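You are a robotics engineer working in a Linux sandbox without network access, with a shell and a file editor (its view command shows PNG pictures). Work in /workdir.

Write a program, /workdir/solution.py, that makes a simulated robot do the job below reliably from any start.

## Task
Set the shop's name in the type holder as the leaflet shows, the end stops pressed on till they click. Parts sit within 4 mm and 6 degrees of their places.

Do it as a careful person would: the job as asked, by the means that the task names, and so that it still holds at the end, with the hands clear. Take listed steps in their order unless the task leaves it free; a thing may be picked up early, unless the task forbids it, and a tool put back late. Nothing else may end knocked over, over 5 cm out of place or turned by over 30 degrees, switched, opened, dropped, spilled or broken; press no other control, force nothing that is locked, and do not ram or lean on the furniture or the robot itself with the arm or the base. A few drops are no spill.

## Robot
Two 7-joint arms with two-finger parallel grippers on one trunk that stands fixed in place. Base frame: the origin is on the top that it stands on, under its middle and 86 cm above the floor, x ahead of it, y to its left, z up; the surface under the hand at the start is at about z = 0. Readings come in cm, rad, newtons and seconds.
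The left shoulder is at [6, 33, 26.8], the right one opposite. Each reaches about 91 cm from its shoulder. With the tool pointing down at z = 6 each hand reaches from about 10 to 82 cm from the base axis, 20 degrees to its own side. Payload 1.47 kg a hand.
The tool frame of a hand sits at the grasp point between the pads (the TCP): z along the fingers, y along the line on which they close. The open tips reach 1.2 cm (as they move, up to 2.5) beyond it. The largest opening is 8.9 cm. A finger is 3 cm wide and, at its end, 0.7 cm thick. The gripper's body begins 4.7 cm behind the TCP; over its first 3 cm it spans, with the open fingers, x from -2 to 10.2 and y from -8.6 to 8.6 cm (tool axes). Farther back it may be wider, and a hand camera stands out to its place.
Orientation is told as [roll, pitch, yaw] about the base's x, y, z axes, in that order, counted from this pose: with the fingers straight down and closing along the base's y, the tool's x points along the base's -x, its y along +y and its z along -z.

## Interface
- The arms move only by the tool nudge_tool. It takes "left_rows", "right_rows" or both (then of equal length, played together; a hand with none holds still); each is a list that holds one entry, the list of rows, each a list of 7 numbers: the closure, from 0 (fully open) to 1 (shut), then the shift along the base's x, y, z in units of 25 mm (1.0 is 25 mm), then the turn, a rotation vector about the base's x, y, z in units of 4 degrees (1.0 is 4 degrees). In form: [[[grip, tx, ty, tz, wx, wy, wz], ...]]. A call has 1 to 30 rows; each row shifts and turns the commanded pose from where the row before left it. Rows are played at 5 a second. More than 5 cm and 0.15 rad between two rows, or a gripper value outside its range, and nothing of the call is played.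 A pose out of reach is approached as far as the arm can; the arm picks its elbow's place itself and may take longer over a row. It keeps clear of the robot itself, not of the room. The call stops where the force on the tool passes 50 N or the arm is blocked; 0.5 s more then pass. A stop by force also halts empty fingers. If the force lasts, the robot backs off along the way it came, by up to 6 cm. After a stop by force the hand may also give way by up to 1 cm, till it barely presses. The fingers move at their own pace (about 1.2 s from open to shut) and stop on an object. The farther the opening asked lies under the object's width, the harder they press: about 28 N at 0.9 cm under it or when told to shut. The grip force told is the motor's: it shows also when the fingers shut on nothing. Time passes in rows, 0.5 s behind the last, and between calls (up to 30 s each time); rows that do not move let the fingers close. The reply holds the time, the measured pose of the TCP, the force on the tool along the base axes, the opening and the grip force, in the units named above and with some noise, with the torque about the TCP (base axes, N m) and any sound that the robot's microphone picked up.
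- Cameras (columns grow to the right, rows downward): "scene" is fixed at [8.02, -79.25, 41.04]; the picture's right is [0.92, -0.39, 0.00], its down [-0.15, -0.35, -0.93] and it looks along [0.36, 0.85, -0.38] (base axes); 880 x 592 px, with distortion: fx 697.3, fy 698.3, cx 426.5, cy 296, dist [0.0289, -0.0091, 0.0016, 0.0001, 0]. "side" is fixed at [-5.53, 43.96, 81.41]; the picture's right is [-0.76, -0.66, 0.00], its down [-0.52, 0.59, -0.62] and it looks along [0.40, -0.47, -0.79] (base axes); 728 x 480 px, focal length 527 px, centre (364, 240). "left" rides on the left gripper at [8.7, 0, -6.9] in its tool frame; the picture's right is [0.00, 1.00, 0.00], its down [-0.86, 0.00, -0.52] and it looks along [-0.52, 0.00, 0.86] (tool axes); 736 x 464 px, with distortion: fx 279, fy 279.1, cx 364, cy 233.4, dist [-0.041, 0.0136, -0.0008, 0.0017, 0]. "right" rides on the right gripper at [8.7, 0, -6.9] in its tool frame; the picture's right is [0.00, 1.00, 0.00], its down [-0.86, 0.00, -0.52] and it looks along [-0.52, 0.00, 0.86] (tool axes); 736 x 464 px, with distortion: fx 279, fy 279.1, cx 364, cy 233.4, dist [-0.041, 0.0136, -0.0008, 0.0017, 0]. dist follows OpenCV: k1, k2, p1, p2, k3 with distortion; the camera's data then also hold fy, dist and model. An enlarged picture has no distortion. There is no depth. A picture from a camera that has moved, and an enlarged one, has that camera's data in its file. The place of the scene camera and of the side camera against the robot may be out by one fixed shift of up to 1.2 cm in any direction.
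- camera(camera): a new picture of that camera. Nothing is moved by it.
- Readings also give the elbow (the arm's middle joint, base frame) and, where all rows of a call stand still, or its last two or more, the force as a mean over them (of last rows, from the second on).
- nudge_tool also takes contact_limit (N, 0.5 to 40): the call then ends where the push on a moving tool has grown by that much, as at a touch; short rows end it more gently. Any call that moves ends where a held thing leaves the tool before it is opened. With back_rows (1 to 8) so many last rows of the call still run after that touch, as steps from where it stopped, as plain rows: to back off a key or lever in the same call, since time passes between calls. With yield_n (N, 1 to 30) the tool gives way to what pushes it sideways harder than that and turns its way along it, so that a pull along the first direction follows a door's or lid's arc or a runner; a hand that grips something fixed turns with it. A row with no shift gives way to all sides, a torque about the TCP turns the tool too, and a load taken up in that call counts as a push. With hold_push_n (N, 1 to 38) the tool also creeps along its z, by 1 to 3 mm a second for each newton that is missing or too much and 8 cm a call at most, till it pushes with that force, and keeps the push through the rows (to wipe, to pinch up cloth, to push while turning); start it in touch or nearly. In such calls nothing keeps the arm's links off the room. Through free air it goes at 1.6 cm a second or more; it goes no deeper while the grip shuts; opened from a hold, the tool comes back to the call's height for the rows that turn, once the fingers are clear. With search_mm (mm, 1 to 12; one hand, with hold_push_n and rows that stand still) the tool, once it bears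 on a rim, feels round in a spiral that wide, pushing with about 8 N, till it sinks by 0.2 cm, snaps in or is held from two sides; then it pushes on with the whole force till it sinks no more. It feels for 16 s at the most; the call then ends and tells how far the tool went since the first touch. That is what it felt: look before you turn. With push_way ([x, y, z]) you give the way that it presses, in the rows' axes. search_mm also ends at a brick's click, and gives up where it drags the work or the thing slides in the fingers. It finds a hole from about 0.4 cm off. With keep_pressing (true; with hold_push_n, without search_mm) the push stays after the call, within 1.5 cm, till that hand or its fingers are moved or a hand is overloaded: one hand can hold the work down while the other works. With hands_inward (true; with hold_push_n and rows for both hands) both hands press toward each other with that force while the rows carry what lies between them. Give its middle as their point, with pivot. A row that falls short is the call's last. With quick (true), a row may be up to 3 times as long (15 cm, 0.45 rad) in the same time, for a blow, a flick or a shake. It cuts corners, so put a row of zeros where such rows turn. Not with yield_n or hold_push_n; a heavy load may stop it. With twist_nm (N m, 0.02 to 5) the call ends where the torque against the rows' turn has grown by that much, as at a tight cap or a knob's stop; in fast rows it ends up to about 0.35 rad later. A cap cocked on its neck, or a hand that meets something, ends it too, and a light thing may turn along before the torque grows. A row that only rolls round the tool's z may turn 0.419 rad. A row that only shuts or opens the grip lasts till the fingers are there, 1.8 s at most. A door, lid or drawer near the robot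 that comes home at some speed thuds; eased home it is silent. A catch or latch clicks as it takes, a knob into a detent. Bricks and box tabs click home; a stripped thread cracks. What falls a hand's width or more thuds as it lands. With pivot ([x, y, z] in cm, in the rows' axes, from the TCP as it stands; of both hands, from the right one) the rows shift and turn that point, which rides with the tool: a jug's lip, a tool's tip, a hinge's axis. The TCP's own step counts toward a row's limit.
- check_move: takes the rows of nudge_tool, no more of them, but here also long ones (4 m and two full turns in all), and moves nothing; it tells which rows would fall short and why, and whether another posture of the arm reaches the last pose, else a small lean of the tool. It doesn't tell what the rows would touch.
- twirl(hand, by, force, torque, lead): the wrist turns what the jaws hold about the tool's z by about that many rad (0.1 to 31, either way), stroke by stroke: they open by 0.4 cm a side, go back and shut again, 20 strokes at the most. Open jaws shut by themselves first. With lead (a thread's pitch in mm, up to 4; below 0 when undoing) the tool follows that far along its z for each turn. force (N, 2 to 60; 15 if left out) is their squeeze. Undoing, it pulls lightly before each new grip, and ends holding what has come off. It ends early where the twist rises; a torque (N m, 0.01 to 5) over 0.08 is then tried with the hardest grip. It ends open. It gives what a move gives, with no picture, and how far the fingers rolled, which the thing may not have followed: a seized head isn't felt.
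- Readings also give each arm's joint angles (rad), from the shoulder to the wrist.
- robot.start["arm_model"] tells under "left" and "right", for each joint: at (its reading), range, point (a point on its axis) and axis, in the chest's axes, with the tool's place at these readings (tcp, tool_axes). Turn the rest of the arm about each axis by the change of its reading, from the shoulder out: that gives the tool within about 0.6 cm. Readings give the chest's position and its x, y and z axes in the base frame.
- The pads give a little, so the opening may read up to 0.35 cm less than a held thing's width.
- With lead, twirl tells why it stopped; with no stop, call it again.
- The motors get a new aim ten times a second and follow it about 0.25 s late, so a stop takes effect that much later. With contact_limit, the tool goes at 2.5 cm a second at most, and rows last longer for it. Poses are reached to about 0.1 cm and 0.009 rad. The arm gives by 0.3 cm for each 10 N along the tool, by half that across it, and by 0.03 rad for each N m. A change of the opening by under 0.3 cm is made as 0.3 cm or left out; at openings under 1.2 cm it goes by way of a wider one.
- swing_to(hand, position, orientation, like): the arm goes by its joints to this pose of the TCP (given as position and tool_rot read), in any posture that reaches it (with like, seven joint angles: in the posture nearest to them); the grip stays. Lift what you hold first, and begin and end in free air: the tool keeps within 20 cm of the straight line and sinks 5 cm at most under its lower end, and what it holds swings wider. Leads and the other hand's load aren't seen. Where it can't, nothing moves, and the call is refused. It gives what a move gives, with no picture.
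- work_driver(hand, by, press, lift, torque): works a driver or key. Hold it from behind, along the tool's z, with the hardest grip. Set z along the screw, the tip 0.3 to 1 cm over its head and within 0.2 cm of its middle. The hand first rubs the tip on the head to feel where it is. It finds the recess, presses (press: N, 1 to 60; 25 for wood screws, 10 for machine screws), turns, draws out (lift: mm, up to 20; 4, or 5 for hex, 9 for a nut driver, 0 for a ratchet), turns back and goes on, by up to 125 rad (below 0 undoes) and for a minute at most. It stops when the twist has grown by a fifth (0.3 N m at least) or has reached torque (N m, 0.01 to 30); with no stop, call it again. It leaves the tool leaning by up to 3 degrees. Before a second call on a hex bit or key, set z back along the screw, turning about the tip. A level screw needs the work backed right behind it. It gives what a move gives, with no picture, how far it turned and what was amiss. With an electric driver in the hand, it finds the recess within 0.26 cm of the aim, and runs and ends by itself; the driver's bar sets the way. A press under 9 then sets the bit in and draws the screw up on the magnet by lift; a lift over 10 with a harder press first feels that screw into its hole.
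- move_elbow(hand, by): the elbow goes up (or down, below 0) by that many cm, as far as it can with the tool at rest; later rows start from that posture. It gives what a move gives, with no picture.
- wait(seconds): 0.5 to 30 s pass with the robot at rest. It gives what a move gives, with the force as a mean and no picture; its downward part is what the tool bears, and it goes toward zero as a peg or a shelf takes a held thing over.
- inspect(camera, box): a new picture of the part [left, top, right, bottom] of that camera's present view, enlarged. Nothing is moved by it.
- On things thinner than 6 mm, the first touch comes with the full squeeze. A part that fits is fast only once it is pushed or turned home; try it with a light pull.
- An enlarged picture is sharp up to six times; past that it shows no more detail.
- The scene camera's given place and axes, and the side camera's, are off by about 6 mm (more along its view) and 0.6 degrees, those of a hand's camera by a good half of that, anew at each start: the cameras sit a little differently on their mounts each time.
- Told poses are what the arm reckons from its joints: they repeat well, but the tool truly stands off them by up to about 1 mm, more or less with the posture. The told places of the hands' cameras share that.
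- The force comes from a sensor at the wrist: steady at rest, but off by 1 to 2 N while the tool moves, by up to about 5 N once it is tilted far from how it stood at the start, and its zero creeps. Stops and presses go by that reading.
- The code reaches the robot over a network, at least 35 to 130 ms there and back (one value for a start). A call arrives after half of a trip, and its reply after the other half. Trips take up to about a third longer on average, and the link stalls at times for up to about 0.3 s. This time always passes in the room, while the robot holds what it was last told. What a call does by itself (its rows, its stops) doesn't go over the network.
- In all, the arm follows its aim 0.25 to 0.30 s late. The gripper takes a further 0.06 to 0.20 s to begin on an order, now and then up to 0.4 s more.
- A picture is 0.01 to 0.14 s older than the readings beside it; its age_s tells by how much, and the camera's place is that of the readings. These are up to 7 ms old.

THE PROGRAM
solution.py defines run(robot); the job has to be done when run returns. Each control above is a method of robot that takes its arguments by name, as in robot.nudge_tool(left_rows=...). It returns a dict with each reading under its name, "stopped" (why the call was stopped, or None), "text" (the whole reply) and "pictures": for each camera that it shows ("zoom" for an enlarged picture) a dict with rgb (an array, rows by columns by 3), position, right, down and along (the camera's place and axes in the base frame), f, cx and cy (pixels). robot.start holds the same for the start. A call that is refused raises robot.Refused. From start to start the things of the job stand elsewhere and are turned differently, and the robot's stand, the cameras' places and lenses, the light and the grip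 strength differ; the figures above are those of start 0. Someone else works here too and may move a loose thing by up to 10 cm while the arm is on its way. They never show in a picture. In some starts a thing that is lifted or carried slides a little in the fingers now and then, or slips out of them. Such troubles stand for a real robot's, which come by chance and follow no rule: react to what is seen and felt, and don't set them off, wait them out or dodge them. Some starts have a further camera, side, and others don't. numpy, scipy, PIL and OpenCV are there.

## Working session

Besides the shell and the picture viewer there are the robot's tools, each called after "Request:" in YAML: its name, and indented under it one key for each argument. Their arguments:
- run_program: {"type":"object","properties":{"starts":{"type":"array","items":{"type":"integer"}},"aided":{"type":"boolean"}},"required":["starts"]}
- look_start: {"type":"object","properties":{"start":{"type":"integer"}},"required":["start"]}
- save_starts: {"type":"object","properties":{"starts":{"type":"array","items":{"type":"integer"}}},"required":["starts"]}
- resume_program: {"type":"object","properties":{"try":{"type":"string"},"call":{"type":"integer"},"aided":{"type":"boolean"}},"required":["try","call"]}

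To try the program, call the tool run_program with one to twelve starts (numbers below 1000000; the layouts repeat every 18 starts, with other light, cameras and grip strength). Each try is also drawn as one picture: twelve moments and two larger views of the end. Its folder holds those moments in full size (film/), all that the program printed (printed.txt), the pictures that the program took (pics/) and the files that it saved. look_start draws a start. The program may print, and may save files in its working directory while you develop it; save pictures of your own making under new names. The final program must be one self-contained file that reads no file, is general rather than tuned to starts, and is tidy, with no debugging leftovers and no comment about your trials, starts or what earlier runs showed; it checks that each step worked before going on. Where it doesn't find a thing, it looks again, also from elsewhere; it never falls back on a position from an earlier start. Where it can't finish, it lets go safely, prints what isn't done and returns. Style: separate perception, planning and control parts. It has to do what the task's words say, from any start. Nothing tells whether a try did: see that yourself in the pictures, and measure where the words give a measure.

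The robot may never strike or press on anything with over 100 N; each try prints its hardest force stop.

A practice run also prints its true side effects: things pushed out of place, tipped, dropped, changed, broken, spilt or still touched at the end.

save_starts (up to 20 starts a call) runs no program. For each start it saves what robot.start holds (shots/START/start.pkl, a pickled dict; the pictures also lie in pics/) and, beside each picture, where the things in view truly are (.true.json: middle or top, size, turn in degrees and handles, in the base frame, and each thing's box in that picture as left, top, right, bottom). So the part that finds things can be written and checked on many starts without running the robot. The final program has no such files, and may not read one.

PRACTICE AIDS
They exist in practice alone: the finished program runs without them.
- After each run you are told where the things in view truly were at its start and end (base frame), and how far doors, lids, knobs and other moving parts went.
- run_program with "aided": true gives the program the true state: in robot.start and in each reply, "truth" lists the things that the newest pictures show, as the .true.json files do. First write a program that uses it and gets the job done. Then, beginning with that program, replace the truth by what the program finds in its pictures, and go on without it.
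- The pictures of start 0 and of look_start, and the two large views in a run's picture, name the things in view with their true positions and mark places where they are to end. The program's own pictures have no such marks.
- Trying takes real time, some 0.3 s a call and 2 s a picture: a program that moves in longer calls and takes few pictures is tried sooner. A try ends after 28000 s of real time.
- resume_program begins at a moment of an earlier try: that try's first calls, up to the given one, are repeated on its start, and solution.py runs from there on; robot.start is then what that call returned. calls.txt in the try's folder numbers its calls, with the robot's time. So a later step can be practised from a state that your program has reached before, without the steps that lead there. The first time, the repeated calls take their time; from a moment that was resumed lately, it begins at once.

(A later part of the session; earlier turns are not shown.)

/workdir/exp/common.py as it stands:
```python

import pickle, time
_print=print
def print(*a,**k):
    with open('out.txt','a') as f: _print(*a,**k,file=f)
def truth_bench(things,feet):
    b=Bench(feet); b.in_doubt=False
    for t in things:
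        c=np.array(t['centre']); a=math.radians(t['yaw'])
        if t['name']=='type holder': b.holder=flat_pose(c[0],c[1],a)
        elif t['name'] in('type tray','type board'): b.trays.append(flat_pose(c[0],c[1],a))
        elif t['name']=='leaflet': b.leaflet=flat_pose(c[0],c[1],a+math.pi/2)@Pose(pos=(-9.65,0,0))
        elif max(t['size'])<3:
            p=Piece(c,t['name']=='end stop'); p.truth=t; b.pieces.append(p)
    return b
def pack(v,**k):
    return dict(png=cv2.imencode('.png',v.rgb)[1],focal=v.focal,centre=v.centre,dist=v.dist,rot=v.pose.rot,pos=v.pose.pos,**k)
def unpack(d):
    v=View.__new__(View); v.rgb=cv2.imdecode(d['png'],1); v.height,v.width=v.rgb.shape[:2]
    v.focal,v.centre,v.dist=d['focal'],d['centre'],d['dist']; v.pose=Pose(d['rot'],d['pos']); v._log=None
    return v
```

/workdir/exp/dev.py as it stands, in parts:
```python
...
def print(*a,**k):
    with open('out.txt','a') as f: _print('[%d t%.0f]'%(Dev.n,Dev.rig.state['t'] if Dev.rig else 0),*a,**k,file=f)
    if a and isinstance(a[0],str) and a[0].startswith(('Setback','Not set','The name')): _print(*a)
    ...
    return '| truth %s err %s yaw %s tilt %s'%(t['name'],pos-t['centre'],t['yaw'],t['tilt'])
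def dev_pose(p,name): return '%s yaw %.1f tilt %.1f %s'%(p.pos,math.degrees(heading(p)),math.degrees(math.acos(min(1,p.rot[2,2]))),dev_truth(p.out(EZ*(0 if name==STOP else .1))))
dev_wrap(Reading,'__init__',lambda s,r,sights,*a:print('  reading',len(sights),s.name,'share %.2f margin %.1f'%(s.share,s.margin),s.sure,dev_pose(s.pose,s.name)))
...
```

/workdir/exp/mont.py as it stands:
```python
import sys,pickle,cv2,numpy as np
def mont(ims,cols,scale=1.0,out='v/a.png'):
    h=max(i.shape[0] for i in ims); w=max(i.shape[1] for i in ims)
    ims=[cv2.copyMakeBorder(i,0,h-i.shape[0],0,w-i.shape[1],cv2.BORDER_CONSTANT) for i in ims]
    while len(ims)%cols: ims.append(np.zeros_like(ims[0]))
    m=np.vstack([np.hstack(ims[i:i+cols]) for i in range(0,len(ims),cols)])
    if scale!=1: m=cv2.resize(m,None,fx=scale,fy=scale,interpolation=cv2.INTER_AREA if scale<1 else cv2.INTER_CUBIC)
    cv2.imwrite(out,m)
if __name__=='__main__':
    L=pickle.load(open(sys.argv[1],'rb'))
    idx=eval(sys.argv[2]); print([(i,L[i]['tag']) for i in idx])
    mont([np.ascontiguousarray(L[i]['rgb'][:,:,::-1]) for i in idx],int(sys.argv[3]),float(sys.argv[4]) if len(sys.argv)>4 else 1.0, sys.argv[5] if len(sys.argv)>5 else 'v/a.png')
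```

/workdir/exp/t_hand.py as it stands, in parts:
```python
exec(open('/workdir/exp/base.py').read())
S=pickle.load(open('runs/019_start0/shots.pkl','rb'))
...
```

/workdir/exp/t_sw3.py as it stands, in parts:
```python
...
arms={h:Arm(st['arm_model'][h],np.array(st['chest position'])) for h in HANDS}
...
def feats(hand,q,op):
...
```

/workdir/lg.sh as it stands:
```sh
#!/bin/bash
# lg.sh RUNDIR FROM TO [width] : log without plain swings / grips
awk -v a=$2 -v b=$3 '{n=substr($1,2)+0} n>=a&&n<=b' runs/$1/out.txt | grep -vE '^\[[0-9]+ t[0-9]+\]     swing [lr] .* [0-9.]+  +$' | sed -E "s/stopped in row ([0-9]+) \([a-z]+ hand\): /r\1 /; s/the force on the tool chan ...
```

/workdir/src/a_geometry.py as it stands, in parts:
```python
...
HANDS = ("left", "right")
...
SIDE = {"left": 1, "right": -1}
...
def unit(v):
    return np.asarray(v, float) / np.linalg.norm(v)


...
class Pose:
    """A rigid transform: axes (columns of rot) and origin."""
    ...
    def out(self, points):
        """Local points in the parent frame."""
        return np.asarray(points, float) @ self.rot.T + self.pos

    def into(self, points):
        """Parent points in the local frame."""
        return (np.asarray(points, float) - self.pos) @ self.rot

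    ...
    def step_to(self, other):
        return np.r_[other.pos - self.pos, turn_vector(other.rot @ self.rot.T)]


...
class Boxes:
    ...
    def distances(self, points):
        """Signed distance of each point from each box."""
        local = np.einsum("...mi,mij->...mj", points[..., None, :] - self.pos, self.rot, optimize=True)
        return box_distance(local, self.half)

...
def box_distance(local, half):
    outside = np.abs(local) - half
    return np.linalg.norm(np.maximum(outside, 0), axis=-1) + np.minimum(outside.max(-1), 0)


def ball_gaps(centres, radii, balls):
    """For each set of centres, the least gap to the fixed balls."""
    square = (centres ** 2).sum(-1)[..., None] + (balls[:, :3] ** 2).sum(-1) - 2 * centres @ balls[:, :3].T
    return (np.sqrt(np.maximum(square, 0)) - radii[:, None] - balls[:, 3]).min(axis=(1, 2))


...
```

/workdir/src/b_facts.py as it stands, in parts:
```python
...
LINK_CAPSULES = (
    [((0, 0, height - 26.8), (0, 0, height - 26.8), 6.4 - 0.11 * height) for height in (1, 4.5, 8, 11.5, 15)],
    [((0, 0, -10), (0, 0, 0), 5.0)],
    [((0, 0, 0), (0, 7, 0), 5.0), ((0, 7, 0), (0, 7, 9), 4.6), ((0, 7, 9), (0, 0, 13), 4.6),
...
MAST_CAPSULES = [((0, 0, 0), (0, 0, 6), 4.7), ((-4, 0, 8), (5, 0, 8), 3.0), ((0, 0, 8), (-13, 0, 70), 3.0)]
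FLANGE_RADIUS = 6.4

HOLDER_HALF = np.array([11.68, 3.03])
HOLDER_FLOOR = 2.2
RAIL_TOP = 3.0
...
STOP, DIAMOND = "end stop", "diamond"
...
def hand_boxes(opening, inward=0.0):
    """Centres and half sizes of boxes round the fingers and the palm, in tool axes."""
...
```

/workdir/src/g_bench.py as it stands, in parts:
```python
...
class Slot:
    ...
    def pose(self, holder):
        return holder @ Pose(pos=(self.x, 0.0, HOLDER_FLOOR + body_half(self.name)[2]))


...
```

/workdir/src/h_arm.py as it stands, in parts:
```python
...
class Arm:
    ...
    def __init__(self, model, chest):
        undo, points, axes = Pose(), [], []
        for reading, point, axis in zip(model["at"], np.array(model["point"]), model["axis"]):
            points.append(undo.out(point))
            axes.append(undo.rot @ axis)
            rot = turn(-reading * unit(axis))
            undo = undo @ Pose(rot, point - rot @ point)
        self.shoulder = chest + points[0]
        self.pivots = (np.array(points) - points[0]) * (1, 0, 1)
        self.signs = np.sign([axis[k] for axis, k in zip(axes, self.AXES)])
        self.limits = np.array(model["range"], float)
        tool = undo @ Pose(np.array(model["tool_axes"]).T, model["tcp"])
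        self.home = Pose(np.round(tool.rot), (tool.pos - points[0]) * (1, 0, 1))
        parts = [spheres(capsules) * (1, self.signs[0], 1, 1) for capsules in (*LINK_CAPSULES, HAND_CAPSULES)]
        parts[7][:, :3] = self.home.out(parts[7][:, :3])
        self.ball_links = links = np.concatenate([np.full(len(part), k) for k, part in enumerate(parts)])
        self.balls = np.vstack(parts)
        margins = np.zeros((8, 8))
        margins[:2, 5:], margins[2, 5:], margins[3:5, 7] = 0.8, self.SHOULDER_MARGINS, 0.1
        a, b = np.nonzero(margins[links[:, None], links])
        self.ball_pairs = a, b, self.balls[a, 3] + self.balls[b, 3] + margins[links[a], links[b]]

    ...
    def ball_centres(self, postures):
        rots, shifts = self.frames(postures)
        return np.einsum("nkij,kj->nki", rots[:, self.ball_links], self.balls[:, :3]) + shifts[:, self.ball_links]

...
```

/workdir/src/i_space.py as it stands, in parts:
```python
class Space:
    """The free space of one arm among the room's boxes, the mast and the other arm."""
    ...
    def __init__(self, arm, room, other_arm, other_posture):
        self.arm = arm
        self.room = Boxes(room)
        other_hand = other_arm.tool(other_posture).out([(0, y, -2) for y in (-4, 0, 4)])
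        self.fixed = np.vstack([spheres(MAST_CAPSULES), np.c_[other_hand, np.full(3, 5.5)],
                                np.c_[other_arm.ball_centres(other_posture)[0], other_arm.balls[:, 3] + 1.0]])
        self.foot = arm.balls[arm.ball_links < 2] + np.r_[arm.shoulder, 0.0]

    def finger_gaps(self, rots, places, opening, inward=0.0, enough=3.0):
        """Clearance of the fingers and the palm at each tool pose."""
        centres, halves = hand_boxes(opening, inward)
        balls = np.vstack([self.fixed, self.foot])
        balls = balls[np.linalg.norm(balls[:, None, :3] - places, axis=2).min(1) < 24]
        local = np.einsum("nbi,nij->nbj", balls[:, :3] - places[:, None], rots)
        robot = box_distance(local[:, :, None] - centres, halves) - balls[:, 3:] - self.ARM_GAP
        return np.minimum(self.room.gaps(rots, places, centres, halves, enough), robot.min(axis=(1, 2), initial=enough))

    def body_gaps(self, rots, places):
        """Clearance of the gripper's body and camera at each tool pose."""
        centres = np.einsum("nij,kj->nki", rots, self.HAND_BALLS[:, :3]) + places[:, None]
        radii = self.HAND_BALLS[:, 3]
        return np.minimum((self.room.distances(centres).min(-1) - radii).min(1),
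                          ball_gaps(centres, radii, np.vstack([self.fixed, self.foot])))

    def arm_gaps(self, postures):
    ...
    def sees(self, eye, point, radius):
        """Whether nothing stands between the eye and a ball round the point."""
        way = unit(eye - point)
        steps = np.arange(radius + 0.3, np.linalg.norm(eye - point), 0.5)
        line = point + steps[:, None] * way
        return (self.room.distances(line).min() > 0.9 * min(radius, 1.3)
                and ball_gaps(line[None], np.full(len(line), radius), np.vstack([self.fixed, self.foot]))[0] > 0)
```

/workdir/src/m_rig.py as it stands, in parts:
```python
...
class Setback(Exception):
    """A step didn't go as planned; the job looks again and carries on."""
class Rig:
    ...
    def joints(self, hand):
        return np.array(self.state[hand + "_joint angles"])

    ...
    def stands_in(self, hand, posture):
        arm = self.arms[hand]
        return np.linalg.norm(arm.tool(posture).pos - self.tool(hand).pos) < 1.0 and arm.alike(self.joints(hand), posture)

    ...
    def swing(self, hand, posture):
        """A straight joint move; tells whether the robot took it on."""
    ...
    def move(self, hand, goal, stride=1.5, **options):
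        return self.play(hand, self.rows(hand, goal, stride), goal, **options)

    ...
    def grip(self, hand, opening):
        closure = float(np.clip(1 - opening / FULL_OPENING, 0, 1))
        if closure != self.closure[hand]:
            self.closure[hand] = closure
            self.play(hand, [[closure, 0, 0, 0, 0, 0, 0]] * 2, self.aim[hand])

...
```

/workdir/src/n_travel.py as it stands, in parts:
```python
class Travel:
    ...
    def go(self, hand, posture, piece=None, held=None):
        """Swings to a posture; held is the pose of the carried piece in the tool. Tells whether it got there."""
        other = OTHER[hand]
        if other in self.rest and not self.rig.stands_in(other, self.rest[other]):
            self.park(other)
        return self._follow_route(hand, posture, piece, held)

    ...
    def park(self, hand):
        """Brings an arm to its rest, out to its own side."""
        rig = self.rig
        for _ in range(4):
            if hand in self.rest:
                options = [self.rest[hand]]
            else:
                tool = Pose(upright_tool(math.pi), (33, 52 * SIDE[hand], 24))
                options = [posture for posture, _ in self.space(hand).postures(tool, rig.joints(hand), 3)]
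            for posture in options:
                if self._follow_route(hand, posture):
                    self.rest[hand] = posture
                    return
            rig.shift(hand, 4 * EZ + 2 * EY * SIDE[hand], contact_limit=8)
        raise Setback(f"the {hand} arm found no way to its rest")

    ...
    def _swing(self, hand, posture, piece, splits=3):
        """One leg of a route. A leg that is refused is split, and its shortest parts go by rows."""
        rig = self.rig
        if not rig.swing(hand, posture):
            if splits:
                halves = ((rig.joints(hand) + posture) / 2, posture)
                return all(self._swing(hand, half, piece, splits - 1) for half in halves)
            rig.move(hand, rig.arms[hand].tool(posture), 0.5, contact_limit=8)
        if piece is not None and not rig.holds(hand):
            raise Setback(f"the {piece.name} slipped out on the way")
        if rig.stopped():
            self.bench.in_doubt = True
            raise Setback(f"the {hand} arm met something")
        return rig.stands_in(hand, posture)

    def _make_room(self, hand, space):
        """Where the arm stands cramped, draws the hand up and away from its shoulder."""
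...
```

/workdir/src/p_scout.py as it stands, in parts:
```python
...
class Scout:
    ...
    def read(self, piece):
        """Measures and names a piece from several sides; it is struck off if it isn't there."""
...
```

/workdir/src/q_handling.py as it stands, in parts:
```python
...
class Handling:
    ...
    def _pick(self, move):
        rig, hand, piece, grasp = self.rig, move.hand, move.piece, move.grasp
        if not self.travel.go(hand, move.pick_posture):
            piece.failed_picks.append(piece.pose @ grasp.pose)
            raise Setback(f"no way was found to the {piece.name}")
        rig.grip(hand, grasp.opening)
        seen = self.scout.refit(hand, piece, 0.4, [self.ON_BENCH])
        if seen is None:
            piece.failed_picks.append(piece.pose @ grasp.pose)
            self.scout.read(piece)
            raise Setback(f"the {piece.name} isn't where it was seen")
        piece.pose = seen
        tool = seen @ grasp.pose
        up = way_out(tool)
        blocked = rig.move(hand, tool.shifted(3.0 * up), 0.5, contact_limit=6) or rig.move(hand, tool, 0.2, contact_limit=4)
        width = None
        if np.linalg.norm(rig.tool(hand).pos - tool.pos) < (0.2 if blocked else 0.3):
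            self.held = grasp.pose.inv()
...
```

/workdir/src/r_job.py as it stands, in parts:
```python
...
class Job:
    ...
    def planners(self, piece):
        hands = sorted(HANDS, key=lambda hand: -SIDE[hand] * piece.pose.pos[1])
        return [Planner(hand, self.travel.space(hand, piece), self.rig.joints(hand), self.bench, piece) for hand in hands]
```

```bash
cd /workdir && cat > exp/t_stall.py <<'P'
exec(open('/workdir/exp/t_sw3.py').read().split("if __name__")[0])
S=pickle.load(open('runs/020_start7/stalls.pkl','rb')); print(len(S)); print(S[0]['text'][:400])
R={}
for d in S:
    F=feats('left',d['q'],d['op']); t=Pose(*d['tool']); g=Pose(*d['goal']); e=g.step_to(t)
    ks=sorted(F,key=F.get)[:3]
    c,h=hand_boxes(d['op']); arm=arms['left']; C=arm.ball_centres(d['q'])[0]; m=arm.ball_links<2
    D=box_distance(t.into(C[m])[:,None]-c,h)-arm.balls[m,3][:,None]; i,j=np.unravel_index(D.argmin(),D.shape)
    R.setdefault(ks[0][1],[]).append('%d%s %.1f (%d%s %.1f) r%.1f z%.0f turn%.0f%s'%(*ks[0],F[ks[0]],*ks[1],F[ks[1]],np.linalg.norm(t.pos[:2]-(6,33)),t.pos[2],np.degrees(np.linalg.norm(e[3:])),' box%d'%((j-2)//2) if ks[0][1]=='fing' else '')+(' STOP' if d['stopped'] else ''))
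for k,v in R.items(): print(k); print('\n'.join('  '+x for x in sorted(v,key=lambda x:float(x.split()[1]))))
P
python3 exp/t_stall.py
```

```text
90

fing
  0fing 0.8 (25 2.7) r10.5 z4 turn0 box0
  0fing 1.1 (0palm 2.9) r11.7 z4 turn0 box4
  0fing 1.3 (0palm 2.3) r11.1 z4 turn0 box0
  0fing 1.3 (1fing 3.1) r10.0 z9 turn0 box0
  0fing 1.3 (0palm 5.4) r10.4 z9 turn0 box0
  0fing 1.3 (0palm 2.4) r12.7 z4 turn0 box4
  0fing 1.4 (0palm 2.0) r10.6 z4 turn0 box3
  0fing 1.4 (0palm 3.0) r10.9 z4 turn0 box4
  0fing 1.4 (0palm 2.2) r11.7 z4 turn0 box4
  0fing 1.5 (0palm 1.9) r12.1 z4 turn0 box4
  0fing 1.5 (1fing 2.1) r10.6 z9 turn0 box0
  0fing 1.5 (0palm 1.5) r11.5 z4 turn0 box4
  0fing 1.6 (0palm 2.8) r13.3 z4 turn0 box4
  0fing 1.6 (0palm 1.9) r12.2 z4 turn0 box4
  0fing 1.6 (0palm 3.1) r11.5 z4 turn0 box4
  0fing 1.7 (0palm 2.4) r12.3 z4 turn0 box4
  0fing 1.7 (0palm 3.2) r13.1 z4 turn0 box4
  0fing 1.7 (1fing 2.1) r12.5 z9 turn0 box4
  0fing 1.8 (1fing 2.4) r11.8 z9 turn0 box4
  0fing 1.8 (0back 2.3) r10.4 z4 turn0 box0
  0fing 1.8 (0palm 2.4) r11.2 z4 turn0 box3
  0fing 1.8 (1fing 2.6) r10.8 z9 turn0 box0
  0fing 1.9 (1fing 2.6) r11.8 z9 turn0 box3
  0fing 2.0 (1fing 2.2) r12.3 z9 turn0 box4
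  0fing 2.0 (1palm 4.6) r10.1 z9 turn0 box0
  0fing 2.0 (1cam 2.4) r11.3 z4 turn0 box0
  0fing 2.0 (1fing 3.7) r11.1 z9 turn0 box0
  0fing 2.0 (0palm 3.7) r11.7 z4 turn0 box0
  0fing 2.0 (0back 4.2) r11.0 z4 turn0 box0
  0fing 2.0 (1fing 2.5) r12.7 z9 turn0 box4
  0fing 2.0 (1palm 2.2) r11.5 z9 turn0 box4
  0fing 2.1 (1fing 2.4) r11.8 z9 turn0 box3
  0fing 2.1 (0palm 2.8) r13.3 z4 turn0 box4
  0fing 2.1 (0palm 3.7) r13.9 z4 turn0 box4
  0fing 2.2 (1fing 3.3) r11.6 z9 turn0 box0
  0fing 2.2 (1fing 2.4) r13.6 z9 turn0 box4
  0fing 2.2 (1fing 2.2) r11.7 z9 turn0 box4
  0fing 2.2 (0palm 3.6) r11.9 z4 turn0 box1
  0fing 2.3 (0palm 2.3) r12.9 z4 turn0 box4
  0fing 2.3 (1fing 2.4) r14.0 z9 turn0 box4
  0fing 2.3 (1palm 3.5) r11.6 z9 turn0 box1
  0fing 2.3 (1fing 3.2) r11.6 z9 turn0 box0
  0fing 2.4 (1fing 6.4) r11.3 z9 turn0 box0
  0fing 2.4 (1palm 3.0) r11.5 z9 turn0 box1
  0fing 2.4 (1palm 2.8) r11.3 z9 turn0 box1
  0fing 2.4 (0palm 3.0) r13.0 z4 turn0 box4
  0fing 2.5 (1palm 2.7) r11.1 z9 turn0 box1
  0fing 2.5 (0palm 5.8) r11.5 z9 turn0 box0
  0fing 2.5 (1fing 2.7) r12.4 z9 turn0 box4
  0fing 2.6 (1back 4.8) r11.2 z9 turn0 box0
  0fing 2.6 (26 3.4) r13.5 z4 turn0 box4
  0fing 2.6 (1cam 3.0) r10.7 z9 turn0 box0
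  0fing 2.6 (1fing 4.4) r11.8 z9 turn0 box0
  0fing 2.7 (1fing 3.7) r11.5 z9 turn0 box0
  0fing 2.7 (1fing 7.2) r11.2 z9 turn0 box0
  0fing 2.7 (1fing 3.1) r11.3 z9 turn0 box4
  0fing 2.7 (1fing 6.5) r11.9 z9 turn0 box0
  0fing 2.9 (0palm 3.1) r14.4 z4 turn0 box4
cam
  1cam 0.6 (0cam 1.5) r12.6 z9 turn0
  0cam 0.9 (1cam 1.5) r11.1 z4 turn0
  1cam 1.1 (0cam 2.6) r11.4 z9 turn0
  1cam 1.2 (0cam 2.2) r11.7 z9 turn0
  1cam 1.2 (1palm 1.7) r11.7 z9 turn0
  0cam 1.3 (1cam 2.3) r11.8 z4 turn0
  1cam 1.4 (0fing 2.4) r11.4 z9 turn0
  0cam 1.4 (1cam 2.0) r11.8 z4 turn0
  1cam 1.4 (0cam 2.3) r12.8 z9 turn0
  0cam 1.7 (1cam 2.0) r11.3 z4 turn0
  0cam 2.1 (1cam 2.3) r14.0 z4 turn0
  1cam 2.3 (0fing 2.9) r11.1 z9 turn0
  0cam 2.4 (1cam 2.4) r14.0 z4 turn0
  1cam 2.6 (0fing 2.8) r10.9 z9 turn0
  1cam 2.7 (0fing 2.8) r11.4 z9 turn0
palm
  0palm 1.0 (0fing 1.2) r10.9 z4 turn0
  0palm 1.6 (0back 1.8) r12.0 z4 turn0
  0palm 1.6 (0fing 1.8) r12.2 z4 turn0
  0palm 2.2 (0fing 2.2) r12.8 z4 turn0
  0palm 2.3 (0fing 2.7) r12.9 z4 turn0
6
  26 0.1 (0back 2.1) r12.5 z5 turn0
  26 1.4 (0fing 2.1) r13.1 z4 turn0
  26 1.7 (0back 1.8) r11.8 z4 turn0
back
  0back 0.9 (0palm 1.1) r11.1 z4 turn0
  1back 1.4 (0back 2.2) r11.1 z9 turn0
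  0back 1.6 (1back 1.8) r12.0 z4 turn0
  0back 1.9 (1back 2.1) r12.5 z4 turn0
  0back 1.9 (1back 2.1) r12.6 z4 turn0
  0back 2.0 (1back 2.1) r12.8 z4 turn0
  1back 2.0 (0back 2.9) r10.7 z9 turn0
  0back 2.1 (1back 2.5) r11.9 z4 turn0
  0back 2.5 (0fing 2.9) r11.0 z4 turn0
```

```bash
cd /workdir && cat > exp/t_stall.py <<'P'
exec(open('/workdir/exp/base.py').read())
S=pickle.load(open('runs/020_start7/stalls.pkl','rb'))
rows=[]
Z=np.arange(0,30,.25); A=np.c_[np.full(len(Z),6),np.full(len(Z),33),Z]
HB=Space.HAND_BALLS
for d in S:
    t=Pose(*d['tool']); c,h=hand_boxes(d['op']); L=t.into(A)
    D=np.c_[box_distance(L[:,None]-c,h),np.linalg.norm(L[:,None]-HB[:,:3],axis=2)-HB[:,3]]
    i,j=np.unravel_index(D.argmin(),D.shape)
    name=['palm','back'][j] if j<2 else 'f%d'%((j-2)//2) if j<len(c) else 'body' if HB[j-len(c),3]>3 else 'cam'
    p=t.out(np.clip(L[i]-c[j],-h[j],h[j])+c[j]) if j<len(c) else t.out(HB[j-len(c),:3])
    rows.append((Z[i],D[i,j],name,np.degrees(np.arctan2(p[1]-33,p[0]-6)),unit(t.rot.T@(A[i]-p))))
im=np.full((700,1400,3),255,np.uint8)
for z,r,n,a,w in rows:
    cv2.putText(im,n,(int((r-5)*140),int(690-z*28)),0,.45,(0,0,0),1)
    cv2.putText(im,n,(700+int((r-5)*140),int(600-a*5)),0,.45,(0,0,255) if z<4 else (255,0,0),1)
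for r in range(6,10):
    for o in (0,700): cv2.line(im,(o+(r-5)*140,0),(o+(r-5)*140,700),(200,200,200)); cv2.putText(im,str(r),(o+(r-5)*140,15),0,.5,(0,128,0))
for z in range(0,25,5): cv2.putText(im,'z%d'%z,(0,690-z*28),0,.5,(0,128,0))
for a in range(0,100,20): cv2.putText(im,'a%d'%a,(700,600-a*5),0,.5,(0,128,0))
cv2.imwrite('v/a.png',im)
P
python3 exp/t_stall.py
```

```text
(no output)
```

View /workdir/v/a.png

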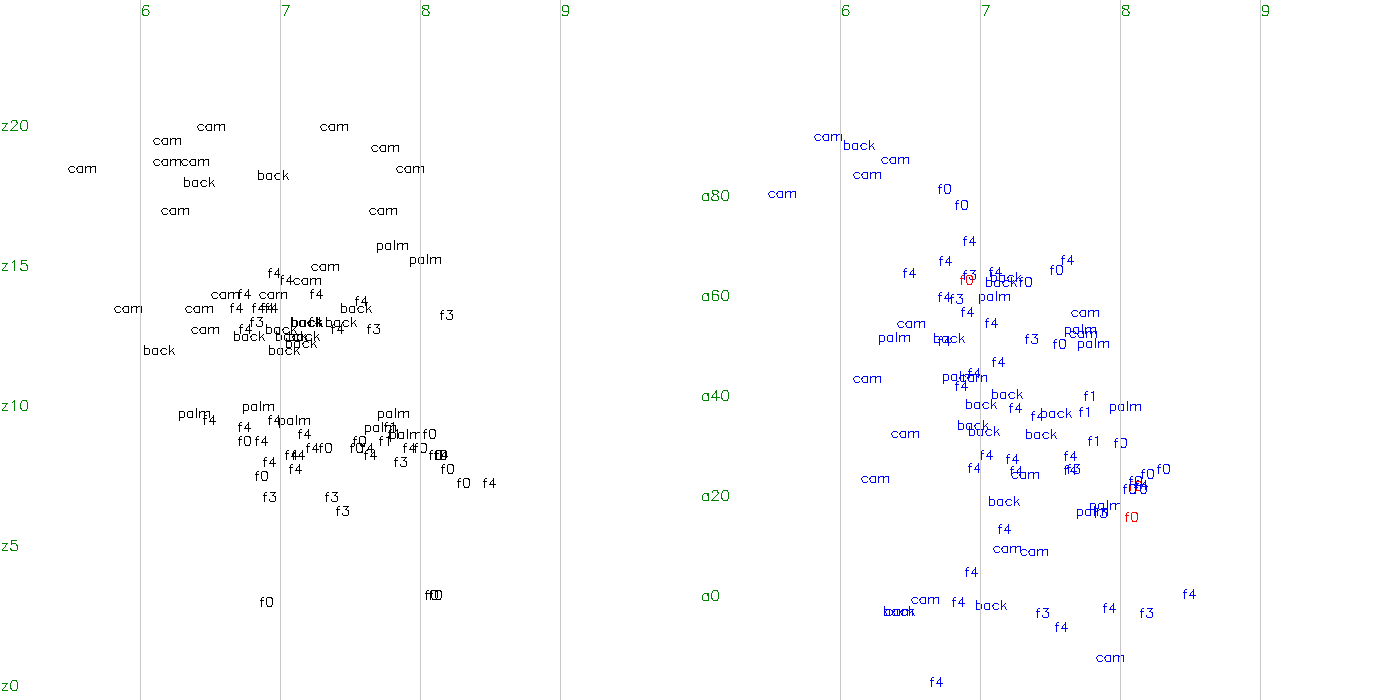

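```bash
cd /workdir
python3 - <<'P'
s=open('src/b_facts.py').read()
s=s.replace('''    [((0, 0, height - 26.8), (0, 0, height - 26.8), 6.4 - 0.11 * height) for height in (1, 4.5, 8, 11.5, 15)],
''','''    [((0, 0, -24), (0, 0, -12), 4.9)],
''')
s=s.replace('''FLANGE_RADIUS = 6.4
''','''FLANGE_RADIUS = 6.4
# Balls (x, y, z, radius), from a shoulder, round the column out of which the robot keeps its hands.
FOOT_ROOM = np.array([(0, 0, -depth, 6.8 + 0.02 * depth) for depth in range(0, 27, 3)])
''')
open('src/b_facts.py','w').write(s)
s=open('src/h_arm.py').read()
s=s.replace("margins[3:5, 7] = 0.8, self.SHOULDER_MARGINS, 0.1","margins[3:5, 7] = 1.9, self.SHOULDER_MARGINS, 0.1")
open('src/h_arm.py','w').write(s)
s=open('src/i_space.py').read()
s=s.replace('''        self.foot = arm.balls[arm.ball_links < 2] + np.r_[arm.shoulder, 0.0]
''','''        self.opaque = np.vstack([self.fixed, arm.balls[arm.ball_links < 2] + np.r_[arm.shoulder, 0.0]])
        self.barred = np.vstack([self.fixed, *(FOOT_ROOM + np.r_[owner.shoulder, 0.0] for owner in (arm, other_arm))])
''')
s=s.replace('''        balls = np.vstack([self.fixed, self.foot])
        balls = balls[np.linalg.norm(balls[:, None, :3] - places, axis=2).min(1) < 24]
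''','''        balls = self.barred[np.linalg.norm(self.barred[:, None, :3] - places, axis=2).min(1) < 24]
''')
s=s.replace('''        return np.minimum((self.room.distances(centres).min(-1) - radii).min(1),
                          ball_gaps(centres, radii, np.vstack([self.fixed, self.foot])))
''','''        return np.minimum((self.room.distances(centres).min(-1) - radii).min(1), ball_gaps(centres, radii, self.barred))
''')
s=s.replace("np.full(len(line), radius), np.vstack([self.fixed, self.foot]))[0] > 0)","np.full(len(line), radius), self.opaque)[0] > 0)")
open('src/i_space.py','w').write(s)
P
grep -n "\.foot" src/*.py exp/dev.py; python3 - <<'P'
import json,glob,numpy as np
for s in range(18):
    T={}
    for f in glob.glob('/workdir/shots/%d/pics/*.true.json'%s):
        for t in json.load(open(f))['things']: T[(t['name'],tuple(t['centre']))]=t
    o=[]
    for t in T.values():
        c=np.array(t['centre']); d=c[:2]-(6,33*np.sign(c[1])); r=np.linalg.norm(d)
        if r<14 and ('type' in t['name'].split()[-1] or 'stop' in t['name']): o.append('%s r%.1f az%.0f z%.1f tilt%s'%(t['name'].replace('letter ','').replace(' type',''),r,np.degrees(np.arctan2(d[1]*np.sign(c[1]),d[0])),c[2],t['tilt']))
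    print(s,len(T),o)
P
(python3 exp/t_plan.py "range(0,6)" > v/p1.txt 2>&1 & python3 exp/t_plan.py "range(6,12)" > v/p2.txt 2>&1; wait; cat v/p1.txt v/p2.txt)
```

```text
0 16 []
1 16 []
2 16 ['diamond r11.6 az-55 z1.2 tilt0', 'l r10.1 az60 z0.7 tilt90', 'r r9.5 az27 z2.4 tilt12', 'end stop r12.3 az-56 z1.0 tilt0']
3 16 ['v r13.4 az-35 z0.9 tilt90', 'o r11.4 az-4 z1.5 tilt29']
4 16 ['e r12.4 az-56 z1.2 tilt0', 'end stop r9.4 az-47 z1.4 tilt33']
5 16 ['e r12.1 az-1 z0.8 tilt90', 'end stop r13.9 az-38 z1.0 tilt0']
6 16 ['v r9.9 az3 z0.9 tilt90', 'diamond r10.2 az25 z0.6 tilt90']
7 16 []
8 16 ['diamond r12.0 az24 z1.1 tilt90', 'r r12.9 az-33 z0.9 tilt90']
9 16 []
10 16 ['v r13.4 az-23 z1.1 tilt90', 'diamond r13.7 az-22 z1.2 tilt0', 'end stop r13.1 az-1 z1.0 tilt90']
11 16 []
12 16 []
13 16 []
14 16 []
15 16 ['r r12.2 az-3 z1.5 tilt30']
16 16 []
17 16 []
0 (18, 0) 52
1 (20, 0) 66
2 (20, 0) 74
3 (16, 0) 61
4 (20, 0) 48
5 (18, 0) 51
  V        left  [16. 33.  1.] up[-1.  0.  0.] -> (array([26., 52.,  1.]), array([-1.,  0.,  0.])) ax1 op2.8 cost 8.9 tilt 53/52 legs 2 1 2.7s 
6 (19, 0) 50
7 (15, 0) 45
8 (17, 0) 45
9 (17, 0) 41
10 (20, 0) 57
11 (14, 0) 54
```

```bash
cd /workdir && python3 - <<'P'
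s=open('src/n_travel.py').read()
s=s.replace('''        rig = self.rig
        if not rig.swing(hand, posture):
            if splits:
                halves = ((rig.joints(hand) + posture) / 2, posture)
                return all(self._swing(hand, half, piece, splits - 1) for half in halves)
            rig.move(hand, rig.arms[hand].tool(posture), 0.5, contact_limit=8)
''','''        rig, stalled = self.rig, False
        if not rig.swing(hand, posture):
            if splits:
                halves = ((rig.joints(hand) + posture) / 2, posture)
                return all(self._swing(hand, half, piece, splits - 1) for half in halves)
            tool = rig.arms[hand].tool(posture)
            rig.move(hand, tool, 0.5, contact_limit=8)
            stalled = np.linalg.norm(rig.tool(hand).pos - tool.pos) > 0.3
''')
s=s.replace('''        return rig.stands_in(hand, posture)

    def _make_room''','''        return not stalled and rig.stands_in(hand, posture)

    def _make_room''')
open('src/n_travel.py','w').write(s)
s=open('src/q_handling.py').read()
s=s.replace('''        if not self.travel.go(hand, move.pick_posture):
            piece.failed_picks.append(piece.pose @ grasp.pose)
            raise Setback(f"no way was found to the {piece.name}")
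        rig.grip(hand, grasp.opening)
''','''        rig.grip(hand, grasp.opening)
        if not self.travel.go(hand, move.pick_posture):
            piece.failed_picks.append(piece.pose @ grasp.pose)
            raise Setback(f"no way was found to the {piece.name}")
''')
open('src/q_handling.py','w').write(s)
s=open('src/r_job.py').read()
s=s.replace('''        hands = sorted(HANDS, key=lambda hand: -SIDE[hand] * piece.pose.pos[1])
''','''        """The hand on the piece's side comes first, but they take turns where picks keep failing."""
        hands = sorted(HANDS, key=lambda hand: -SIDE[hand] * piece.pose.pos[1], reverse=len(piece.failed_picks) % 4 > 1)
''')
open('src/r_job.py','w').write(s)
s=open('exp/dev.py').read()
s=s.replace("math.acos(min(1,p.rot[2,2]))","math.acos(max(-1,min(1,p.rot[2,2])))")
open('exp/dev.py','w').write(s)
P
grep -nE "TOUCH|force on the tool" runs/018_start6/out.txt | grep -v "'contact_limit': 3" | cut -c1-150 | head -20; ./lg.sh 018_start6 574 592 170
```

```text
530:[438 t774]     nudge l {'contact_limit': 6} [17.23 33.04  8.77] F [1.9 0.7 0.2] op 3.28 0.0 stopped in row 3 (left hand): the force on the tool ch
723:[581 t1026]     nudge l {'contact_limit': 4} [22.53 18.1   5.54] F [ 0.  -0.2  0.3] op 3.32 0.0 stopped in row 12 (left hand): the force on the to
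886:[710 t1258]     nudge r {'contact_limit': 6} [ 15.22 -37.19   8.44] F [ 0.2 -0.3  0.8] op 3.35 0.2 stopped in row 3 (right hand): the force on the
[574] nudge l [25.81 -6.56 5.72] F [ 0.1 -0.4 0.1] op 2.72 0.1 
[575] nudge l [25.83 -6.55 11.27] F [ 0.3 -0.2 0.1] op 2.72 0.1 
[576] shows V True 0.86 | v e [ 0.02 0.05 -0.27] yaw 21.0 tilt 0
[576] MOVE E left [23.48 18.42 2.05] up [ 0. -0. 1.] -> slot [25.15 -6.95 3.25] ax1 op3.3 cost 1.3 tilt 0/0 cpu 66
[578] nudge l [22.54 18.14 9.96] F [ 0.5 -0.2 0.2] op 3.32 0.1 
[579] refit E True share [0.58] moved [-0.05 -0.03 -0. ] [ 0.09 0.03 -0.27] [23.44 18.39 2.05] yaw 16.0 tilt 0.1 | e e [-0.56 -0.81 -0.05] yaw 8.0 tilt 0
[580] nudge l {cl: 6} [22.54 18.12 7.49] F [-0.1 0. -0.1] op 3.32 0.1 
[581] nudge l {cl: 4} [22.53 18.1 5.54] F [ 0. -0.2 0.3] op 3.32 0.0 r12 TOUCH
[582] nudge l [22.51 18.07 11.1 ] F [ 0.3 0.1 -0.1] op 3.32 0.1 
[583] nudge l [22.5 18.09 11.06] F [0.6 0.2 0.1] op 8.84 0.1 
[589] reading 3 E share 0.97 margin 7.4 True [24.04 19.19 2.01] yaw 7.6 tilt 0.8 | e e [ 0.04 -0. -0.09] yaw 8.0 tilt 0
[589] READ True E True [24.04 19.19 2.05] yaw 7.6 tilt 0.0 | e e [ 0.04 -0.01 -0.05] yaw 8.0 tilt 0
[589] Setback: the fingers didn't get round the E.
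[589] MOVE E left [24.04 19.19 2.05] up [-0. 0. 1.] -> slot [25.15 -6.95 3.25] ax1 op3.3 cost 1.3 tilt 0/0 cpu 68
[591] nudge l [23.08 19.03 9.98] F [ 0.1 -0.4 -0.1] op 3.32 0.0 
[592] refit E True share [0.98] moved [0.04 0.03 0.01] [-0.44 -0.3 -0.52] [24.08 19.23 2.06] yaw 7.0 tilt 0.5 | e e [ 0.08 0.03 -0.04] yaw 8.0 tilt 0
```

View /workdir/runs/018_start6/film.png

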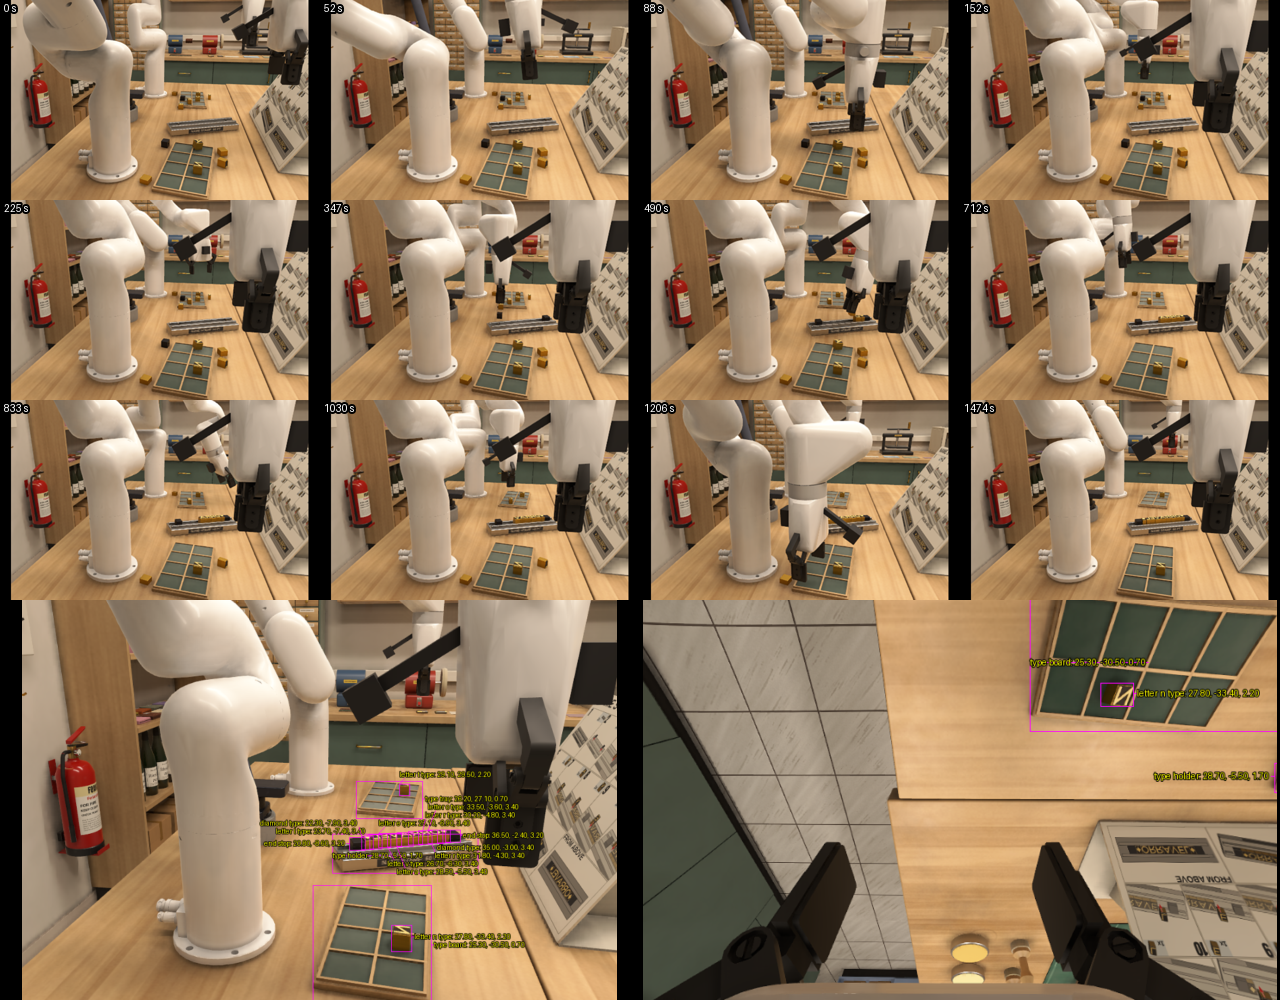

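```bash
cd /workdir && ./lg.sh 018_start6 655 790 140 | grep -v "swing refused" | grep -v "piece in holder" | awk '{k=$2$3$6$7$8; if(k!=p)print; p=k}' | head -90
```

```text
[660] reading 3 diamond share 0.91 margin 2.8 False [ 15.39 -37.36 0.8 ] yaw 8.1 tilt 88.8 | diamond e [-0. -0.03 0.2 ] yaw 95.0 tilt 90
[662] reading 4 diamond share 0.90 margin 5.3 False [ 15.41 -37.35 0.76] yaw 28.2 tilt 89.5 | diamond e [ 0.02 -0.02 0.16] yaw 95.0 tilt 90
[665] reading 5 diamond share 0.90 margin 7.1 True [ 15.39 -37.34 0.74] yaw 40.4 tilt 89.8 | diamond e [-0. -0.01 0.14] yaw 95.0 tilt 90
[665] READ True diamond True [ 15.39 -37.34 0.62] yaw 10.0 tilt 90.0 | diamond e [-0. -0.01 0.02] yaw 95.0 tilt 90
[665] MOVE diamond right [ 15.39 -37.34 0.62] up [ 1. -0. 0.] -> stage [ 32. -50. 0.63] ax1 op3.3 cost 2.0 tilt 8/7 cpu 77
[670] nudge r {cl: 8} [ 17.03 -38.98 8.21] F [0. 0.3 0.9] op 8.88 0.0 
[672] nudge r {cl: 8} [ 15.98 -38. 8.39] F [0.3 0.3 0.7] op 8.88 0.2 
[673] nudge r {cl: 8} [ 15.82 -37.79 8.4 ] F [-0.1 0.1 0.8] op 8.88 0.0 
[676] nudge r {cl: 8} [ 17.38 -39. 7.1 ] F [0.3 0.3 0.7] op 8.88 0.0 
[677] nudge r {cl: 8} [ 17.39 -39. 7.1 ] F [0.5 0.2 0.7] op 8.88 0.1 
[682] nudge r {cl: 8} [ 17.27 -38.23 7.85] F [-0.2 0.1 0.7] op 8.88 0.2 
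[684] nudge r {cl: 8} [ 15.46 -37.34 8.6 ] F [0.1 0.3 0.7] op 8.88 0.0 
[684] Setback: no way was found to the diamond.
[684] MOVE diamond right [ 15.39 -37.34 0.62] up [ 1. -0. 0.] -> stage [ 26. -52. 0.63] ax1 op3.3 cost 4.0 tilt 30/30 cpu 79
[688] nudge r [ 15.66 -37.44 8.68] F [ 0. -0.2 0.5] op 3.35 0.0 
[689] refit diamond True share [1.] moved [-0.04 -0.03 0.02] [ 0.21 0.67 -0.12] [ 15.36 -37.37 0.64] yaw -17.4 tilt 89.3 | diamond e [-0.04 
[690] nudge r {cl: 6} [ 15.69 -37.46 8.34] F [ 0.7 -0.2 0.7] op 3.35 0.1 r3 the arm was blocked (arm near the robot's body)
[691] nudge r [ 15.67 -37.43 13.85] F [0.8 0.1 0.3] op 3.35 0.1 
[692] nudge r [ 15.67 -37.43 13.83] F [0.8 0.1 0.3] op 8.88 0.1 
[698] reading 3 diamond share 0.94 margin 1.3 False [ 15.46 -37.34 0.72] yaw 12.0 tilt 89.6 | diamond e [ 0.07 -0.01 0.12] yaw 95.0 tilt 90
[700] reading 4 diamond share 0.91 margin 5.2 True [ 15.44 -37.33 0.71] yaw 83.7 tilt 90.1 | diamond e [ 0.04 -0. 0.11] yaw 95.0 tilt 90
[700] READ True diamond True [ 15.44 -37.33 0.62] yaw -110.3 tilt 90.0 | diamond e [ 0.04 -0. 0.03] yaw 95.0 tilt 90
[700] Setback: the fingers didn't get round the diamond.
[700] MOVE diamond right [ 15.44 -37.33 0.62] up [ 1. 0. -0.] -> stage [ 32. -50. 0.63] ax1 op3.3 cost 4.1 tilt 15/15 cpu 82
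[707] nudge r {cl: 8} [ 14.79 -37.18 8.71] F [0.3 0. 0.5] op 8.88 0.0 
[708] nudge r [ 15.17 -37.09 8.8 ] F [7.4 2. 2.5] op 3.44 2.7 
[709] refit diamond True share [0.98] moved [-0.01 -0.01 0.02] [-0.03 0.3 -0.45] [ 15.43 -37.35 0.65] yaw 5.6 tilt 89.7 | diamond e [ 0.03 -
[710] nudge r {cl: 6} [ 15.22 -37.19 8.44] F [ 0.2 -0.3 0.8] op 3.35 0.2 r3 TOUCH
[711] nudge r [ 15.21 -37.22 13.99] F [ 0.3 -0.2 0.5] op 3.35 0.1 
[712] nudge r [ 15.21 -37.22 13.96] F [ 0.3 -0.2 0.4] op 8.88 0.1 
[719] reading 3 diamond share 0.81 margin 1.6 False [ 15.38 -37.38 0.75] yaw 19.4 tilt 89.5 | diamond e [-0.01 -0.05 0.15] yaw 95.0 tilt 90
[722] reading 4 diamond share 0.82 margin 3.2 False [ 15.39 -37.36 0.74] yaw 41.3 tilt 89.7 | diamond e [-0. -0.03 0.15] yaw 95.0 tilt 90
[725] reading 5 diamond share 0.83 margin 7.6 True [ 15.39 -37.35 0.74] yaw 84.1 tilt 90.1 | diamond e [-0.01 -0.01 0.14] yaw 95.0 tilt 90
[725] READ True diamond True [ 15.39 -37.35 0.63] yaw -96.5 tilt 90.0 | diamond e [-0.01 -0.01 0.03] yaw 95.0 tilt 90
[725] Setback: the fingers didn't get round the diamond.
[725] MOVE diamond right [ 15.39 -37.35 0.63] up [ 1. -0. 0.] -> stage [ 32. -50. 0.63] ax1 op3.3 cost 5.5 tilt 7/7 cpu 86
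[730] nudge r {cl: 8} [ 15.38 -37.35 8.74] F [ 0.2 -0.1 0.7] op 8.88 0.1 
[735] nudge r {cl: 8} [ 16.33 -37.05 8.9 ] F [0.2 0. 0.6] op 8.88 0.0 
[736] nudge r {cl: 8} [ 15.87 -37.31 8.88] F [-0.1 0.1 0.5] op 8.88 0.1 
[739] nudge r {cl: 8} [ 17.46 -38.58 7.69] F [0.3 0.3 0.8] op 8.88 0.1 
[744] nudge r {cl: 8} [ 15.49 -37.35 8.73] F [-0.1 0.2 0.2] op 8.88 0.1 
[744] Setback: no way was found to the diamond.
[744] MOVE diamond right [ 15.39 -37.35 0.63] up [ 1. -0. 0.] -> stage [ 20. -56. 0.63] ax1 op3.3 cost 5.7 tilt 52/52 cpu 88
[748] nudge r [ 15.97 -37.54 8.46] F [ 0.5 -0.7 0.9] op 3.32 0.1 
[749] refit diamond True share [1.] moved [ 0.01 -0.02 0. ] [-0.02 -0. 0.21] [ 15.4 -37.36 0.63] yaw 98.4 tilt 90.0 | diamond e [ 0.01 -0.03
[750] nudge r {cl: 6} [ 15.94 -37.52 6.01] F [ 0.2 -0.7 1. ] op 3.32 0.1 
[751] nudge r {cl: 4} [ 15.98 -37.53 2.98] F [ 0.4 -0.6 0.8] op 3.32 0.0 
[752] nudge r [ 15.97 -37.53 2.98] F [ 0.3 -0.6 0.9] op 2.12 28.1 
[753] nudge r [ 15.98 -37.49 3.23] F [ 0.3 -0.3 0.3] op 2.12 27.8 
[757] refit held diamond True share [1. 1.] moved [ 0. -0. -0.05] [-0. 0.01 -0.02] [ 20.04 -56. 6.15] yaw 178.0 tilt 90.1 | diamond e [ 0.04
[758] nudge r {cl: 6} [ 20.6 -56. 4.49] F [ 0.9 -0.7 0.1] op 2.08 27.8 
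[759] nudge r {cl: 3} [ 20.64 -55.99 2.97] F [ 0.7 -0.6 1.1] op 2.08 27.6 r15 TOUCH
[760] nudge r [ 20.63 -55.98 2.97] F [ 0.5 -0.6 0.8] op 3.69 0.0 
[761] nudge r [ 20.63 -56.01 8.51] F [ 0.9 -0.6 0.9] op 3.69 0.0 
[762] nudge r [ 20.63 -56.01 8.49] F [ 0.8 -0.6 0.8] op 8.88 0.1 
[768] reading 3 diamond share 0.98 margin 7.9 True [ 20.06 -55.97 0.8 ] yaw 31.3 tilt 89.7 | diamond e [0.06 0.03 0.2 ] yaw 180.0 tilt 90
[768] READ True diamond True [ 20.06 -55.97 0.62] yaw 32.3 tilt 90.0 | diamond e [0.06 0.03 0.02] yaw 180.0 tilt 90
[768] MOVE diamond right [ 20.06 -55.97 0.62] up [ 1. -0. -0.] -> stage [ 20. -56. 1.19] ax1 op3.3 cost 3.5 tilt 8/65 cpu 90
[770] nudge r [ 18.95 -55.97 8.45] F [-0.3 0.1 0.6] op 3.32 0.0 
[771] refit diamond True share [0.97] moved [0.01 0.05 0.01] [-0.03 -0.1 0.6 ] [ 20.07 -55.91 0.63] yaw 161.5 tilt 90.1 | diamond e [0.07 0.
[772] nudge r {cl: 6} [ 18.97 -55.95 5.9 ] F [-0.4 0.3 0.4] op 3.32 0.1 
[773] nudge r {cl: 4} [ 18.99 -55.96 2.95] F [-0.2 0. 0.7] op 3.32 0.0 
[774] nudge r [ 18.99 -55.95 2.94] F [-0.1 0.2 0.6] op 2.08 27.6 
[775] nudge r [ 18.99 -55.93 8.51] F [-0.5 0.4 0.1] op 2.08 27.8 
[779] refit held diamond True share [0.73 0.98] moved [ 0. 0.02 -0.13] [0. 0.01 0. ] [ 19.9 -56.05 6.61] yaw 30.0 tilt 17.0 | diamond e [-0.
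[780] nudge r {cl: 6} [ 21.58 -55.13 4.52] F [ 1.4 -1. 0.3] op 2.08 27.7 
[781] nudge r {cl: 3} [ 21.59 -55.1 2.89] F [ 1.7 -0.9 1.1] op 2.08 28.0 r16 TOUCH
[782] nudge r [ 21.59 -55.1 2.89] F [ 1.5 -1. 0.8] op 3.72 0.0 
[783] nudge r [ 21.58 -55.08 8.4 ] F [ 1.5 -0.9 0.4] op 3.72 0.1 
[784] nudge r [ 21.59 -55.09 8.39] F [ 1.4 -1. 0.6] op 8.88 0.1 
```

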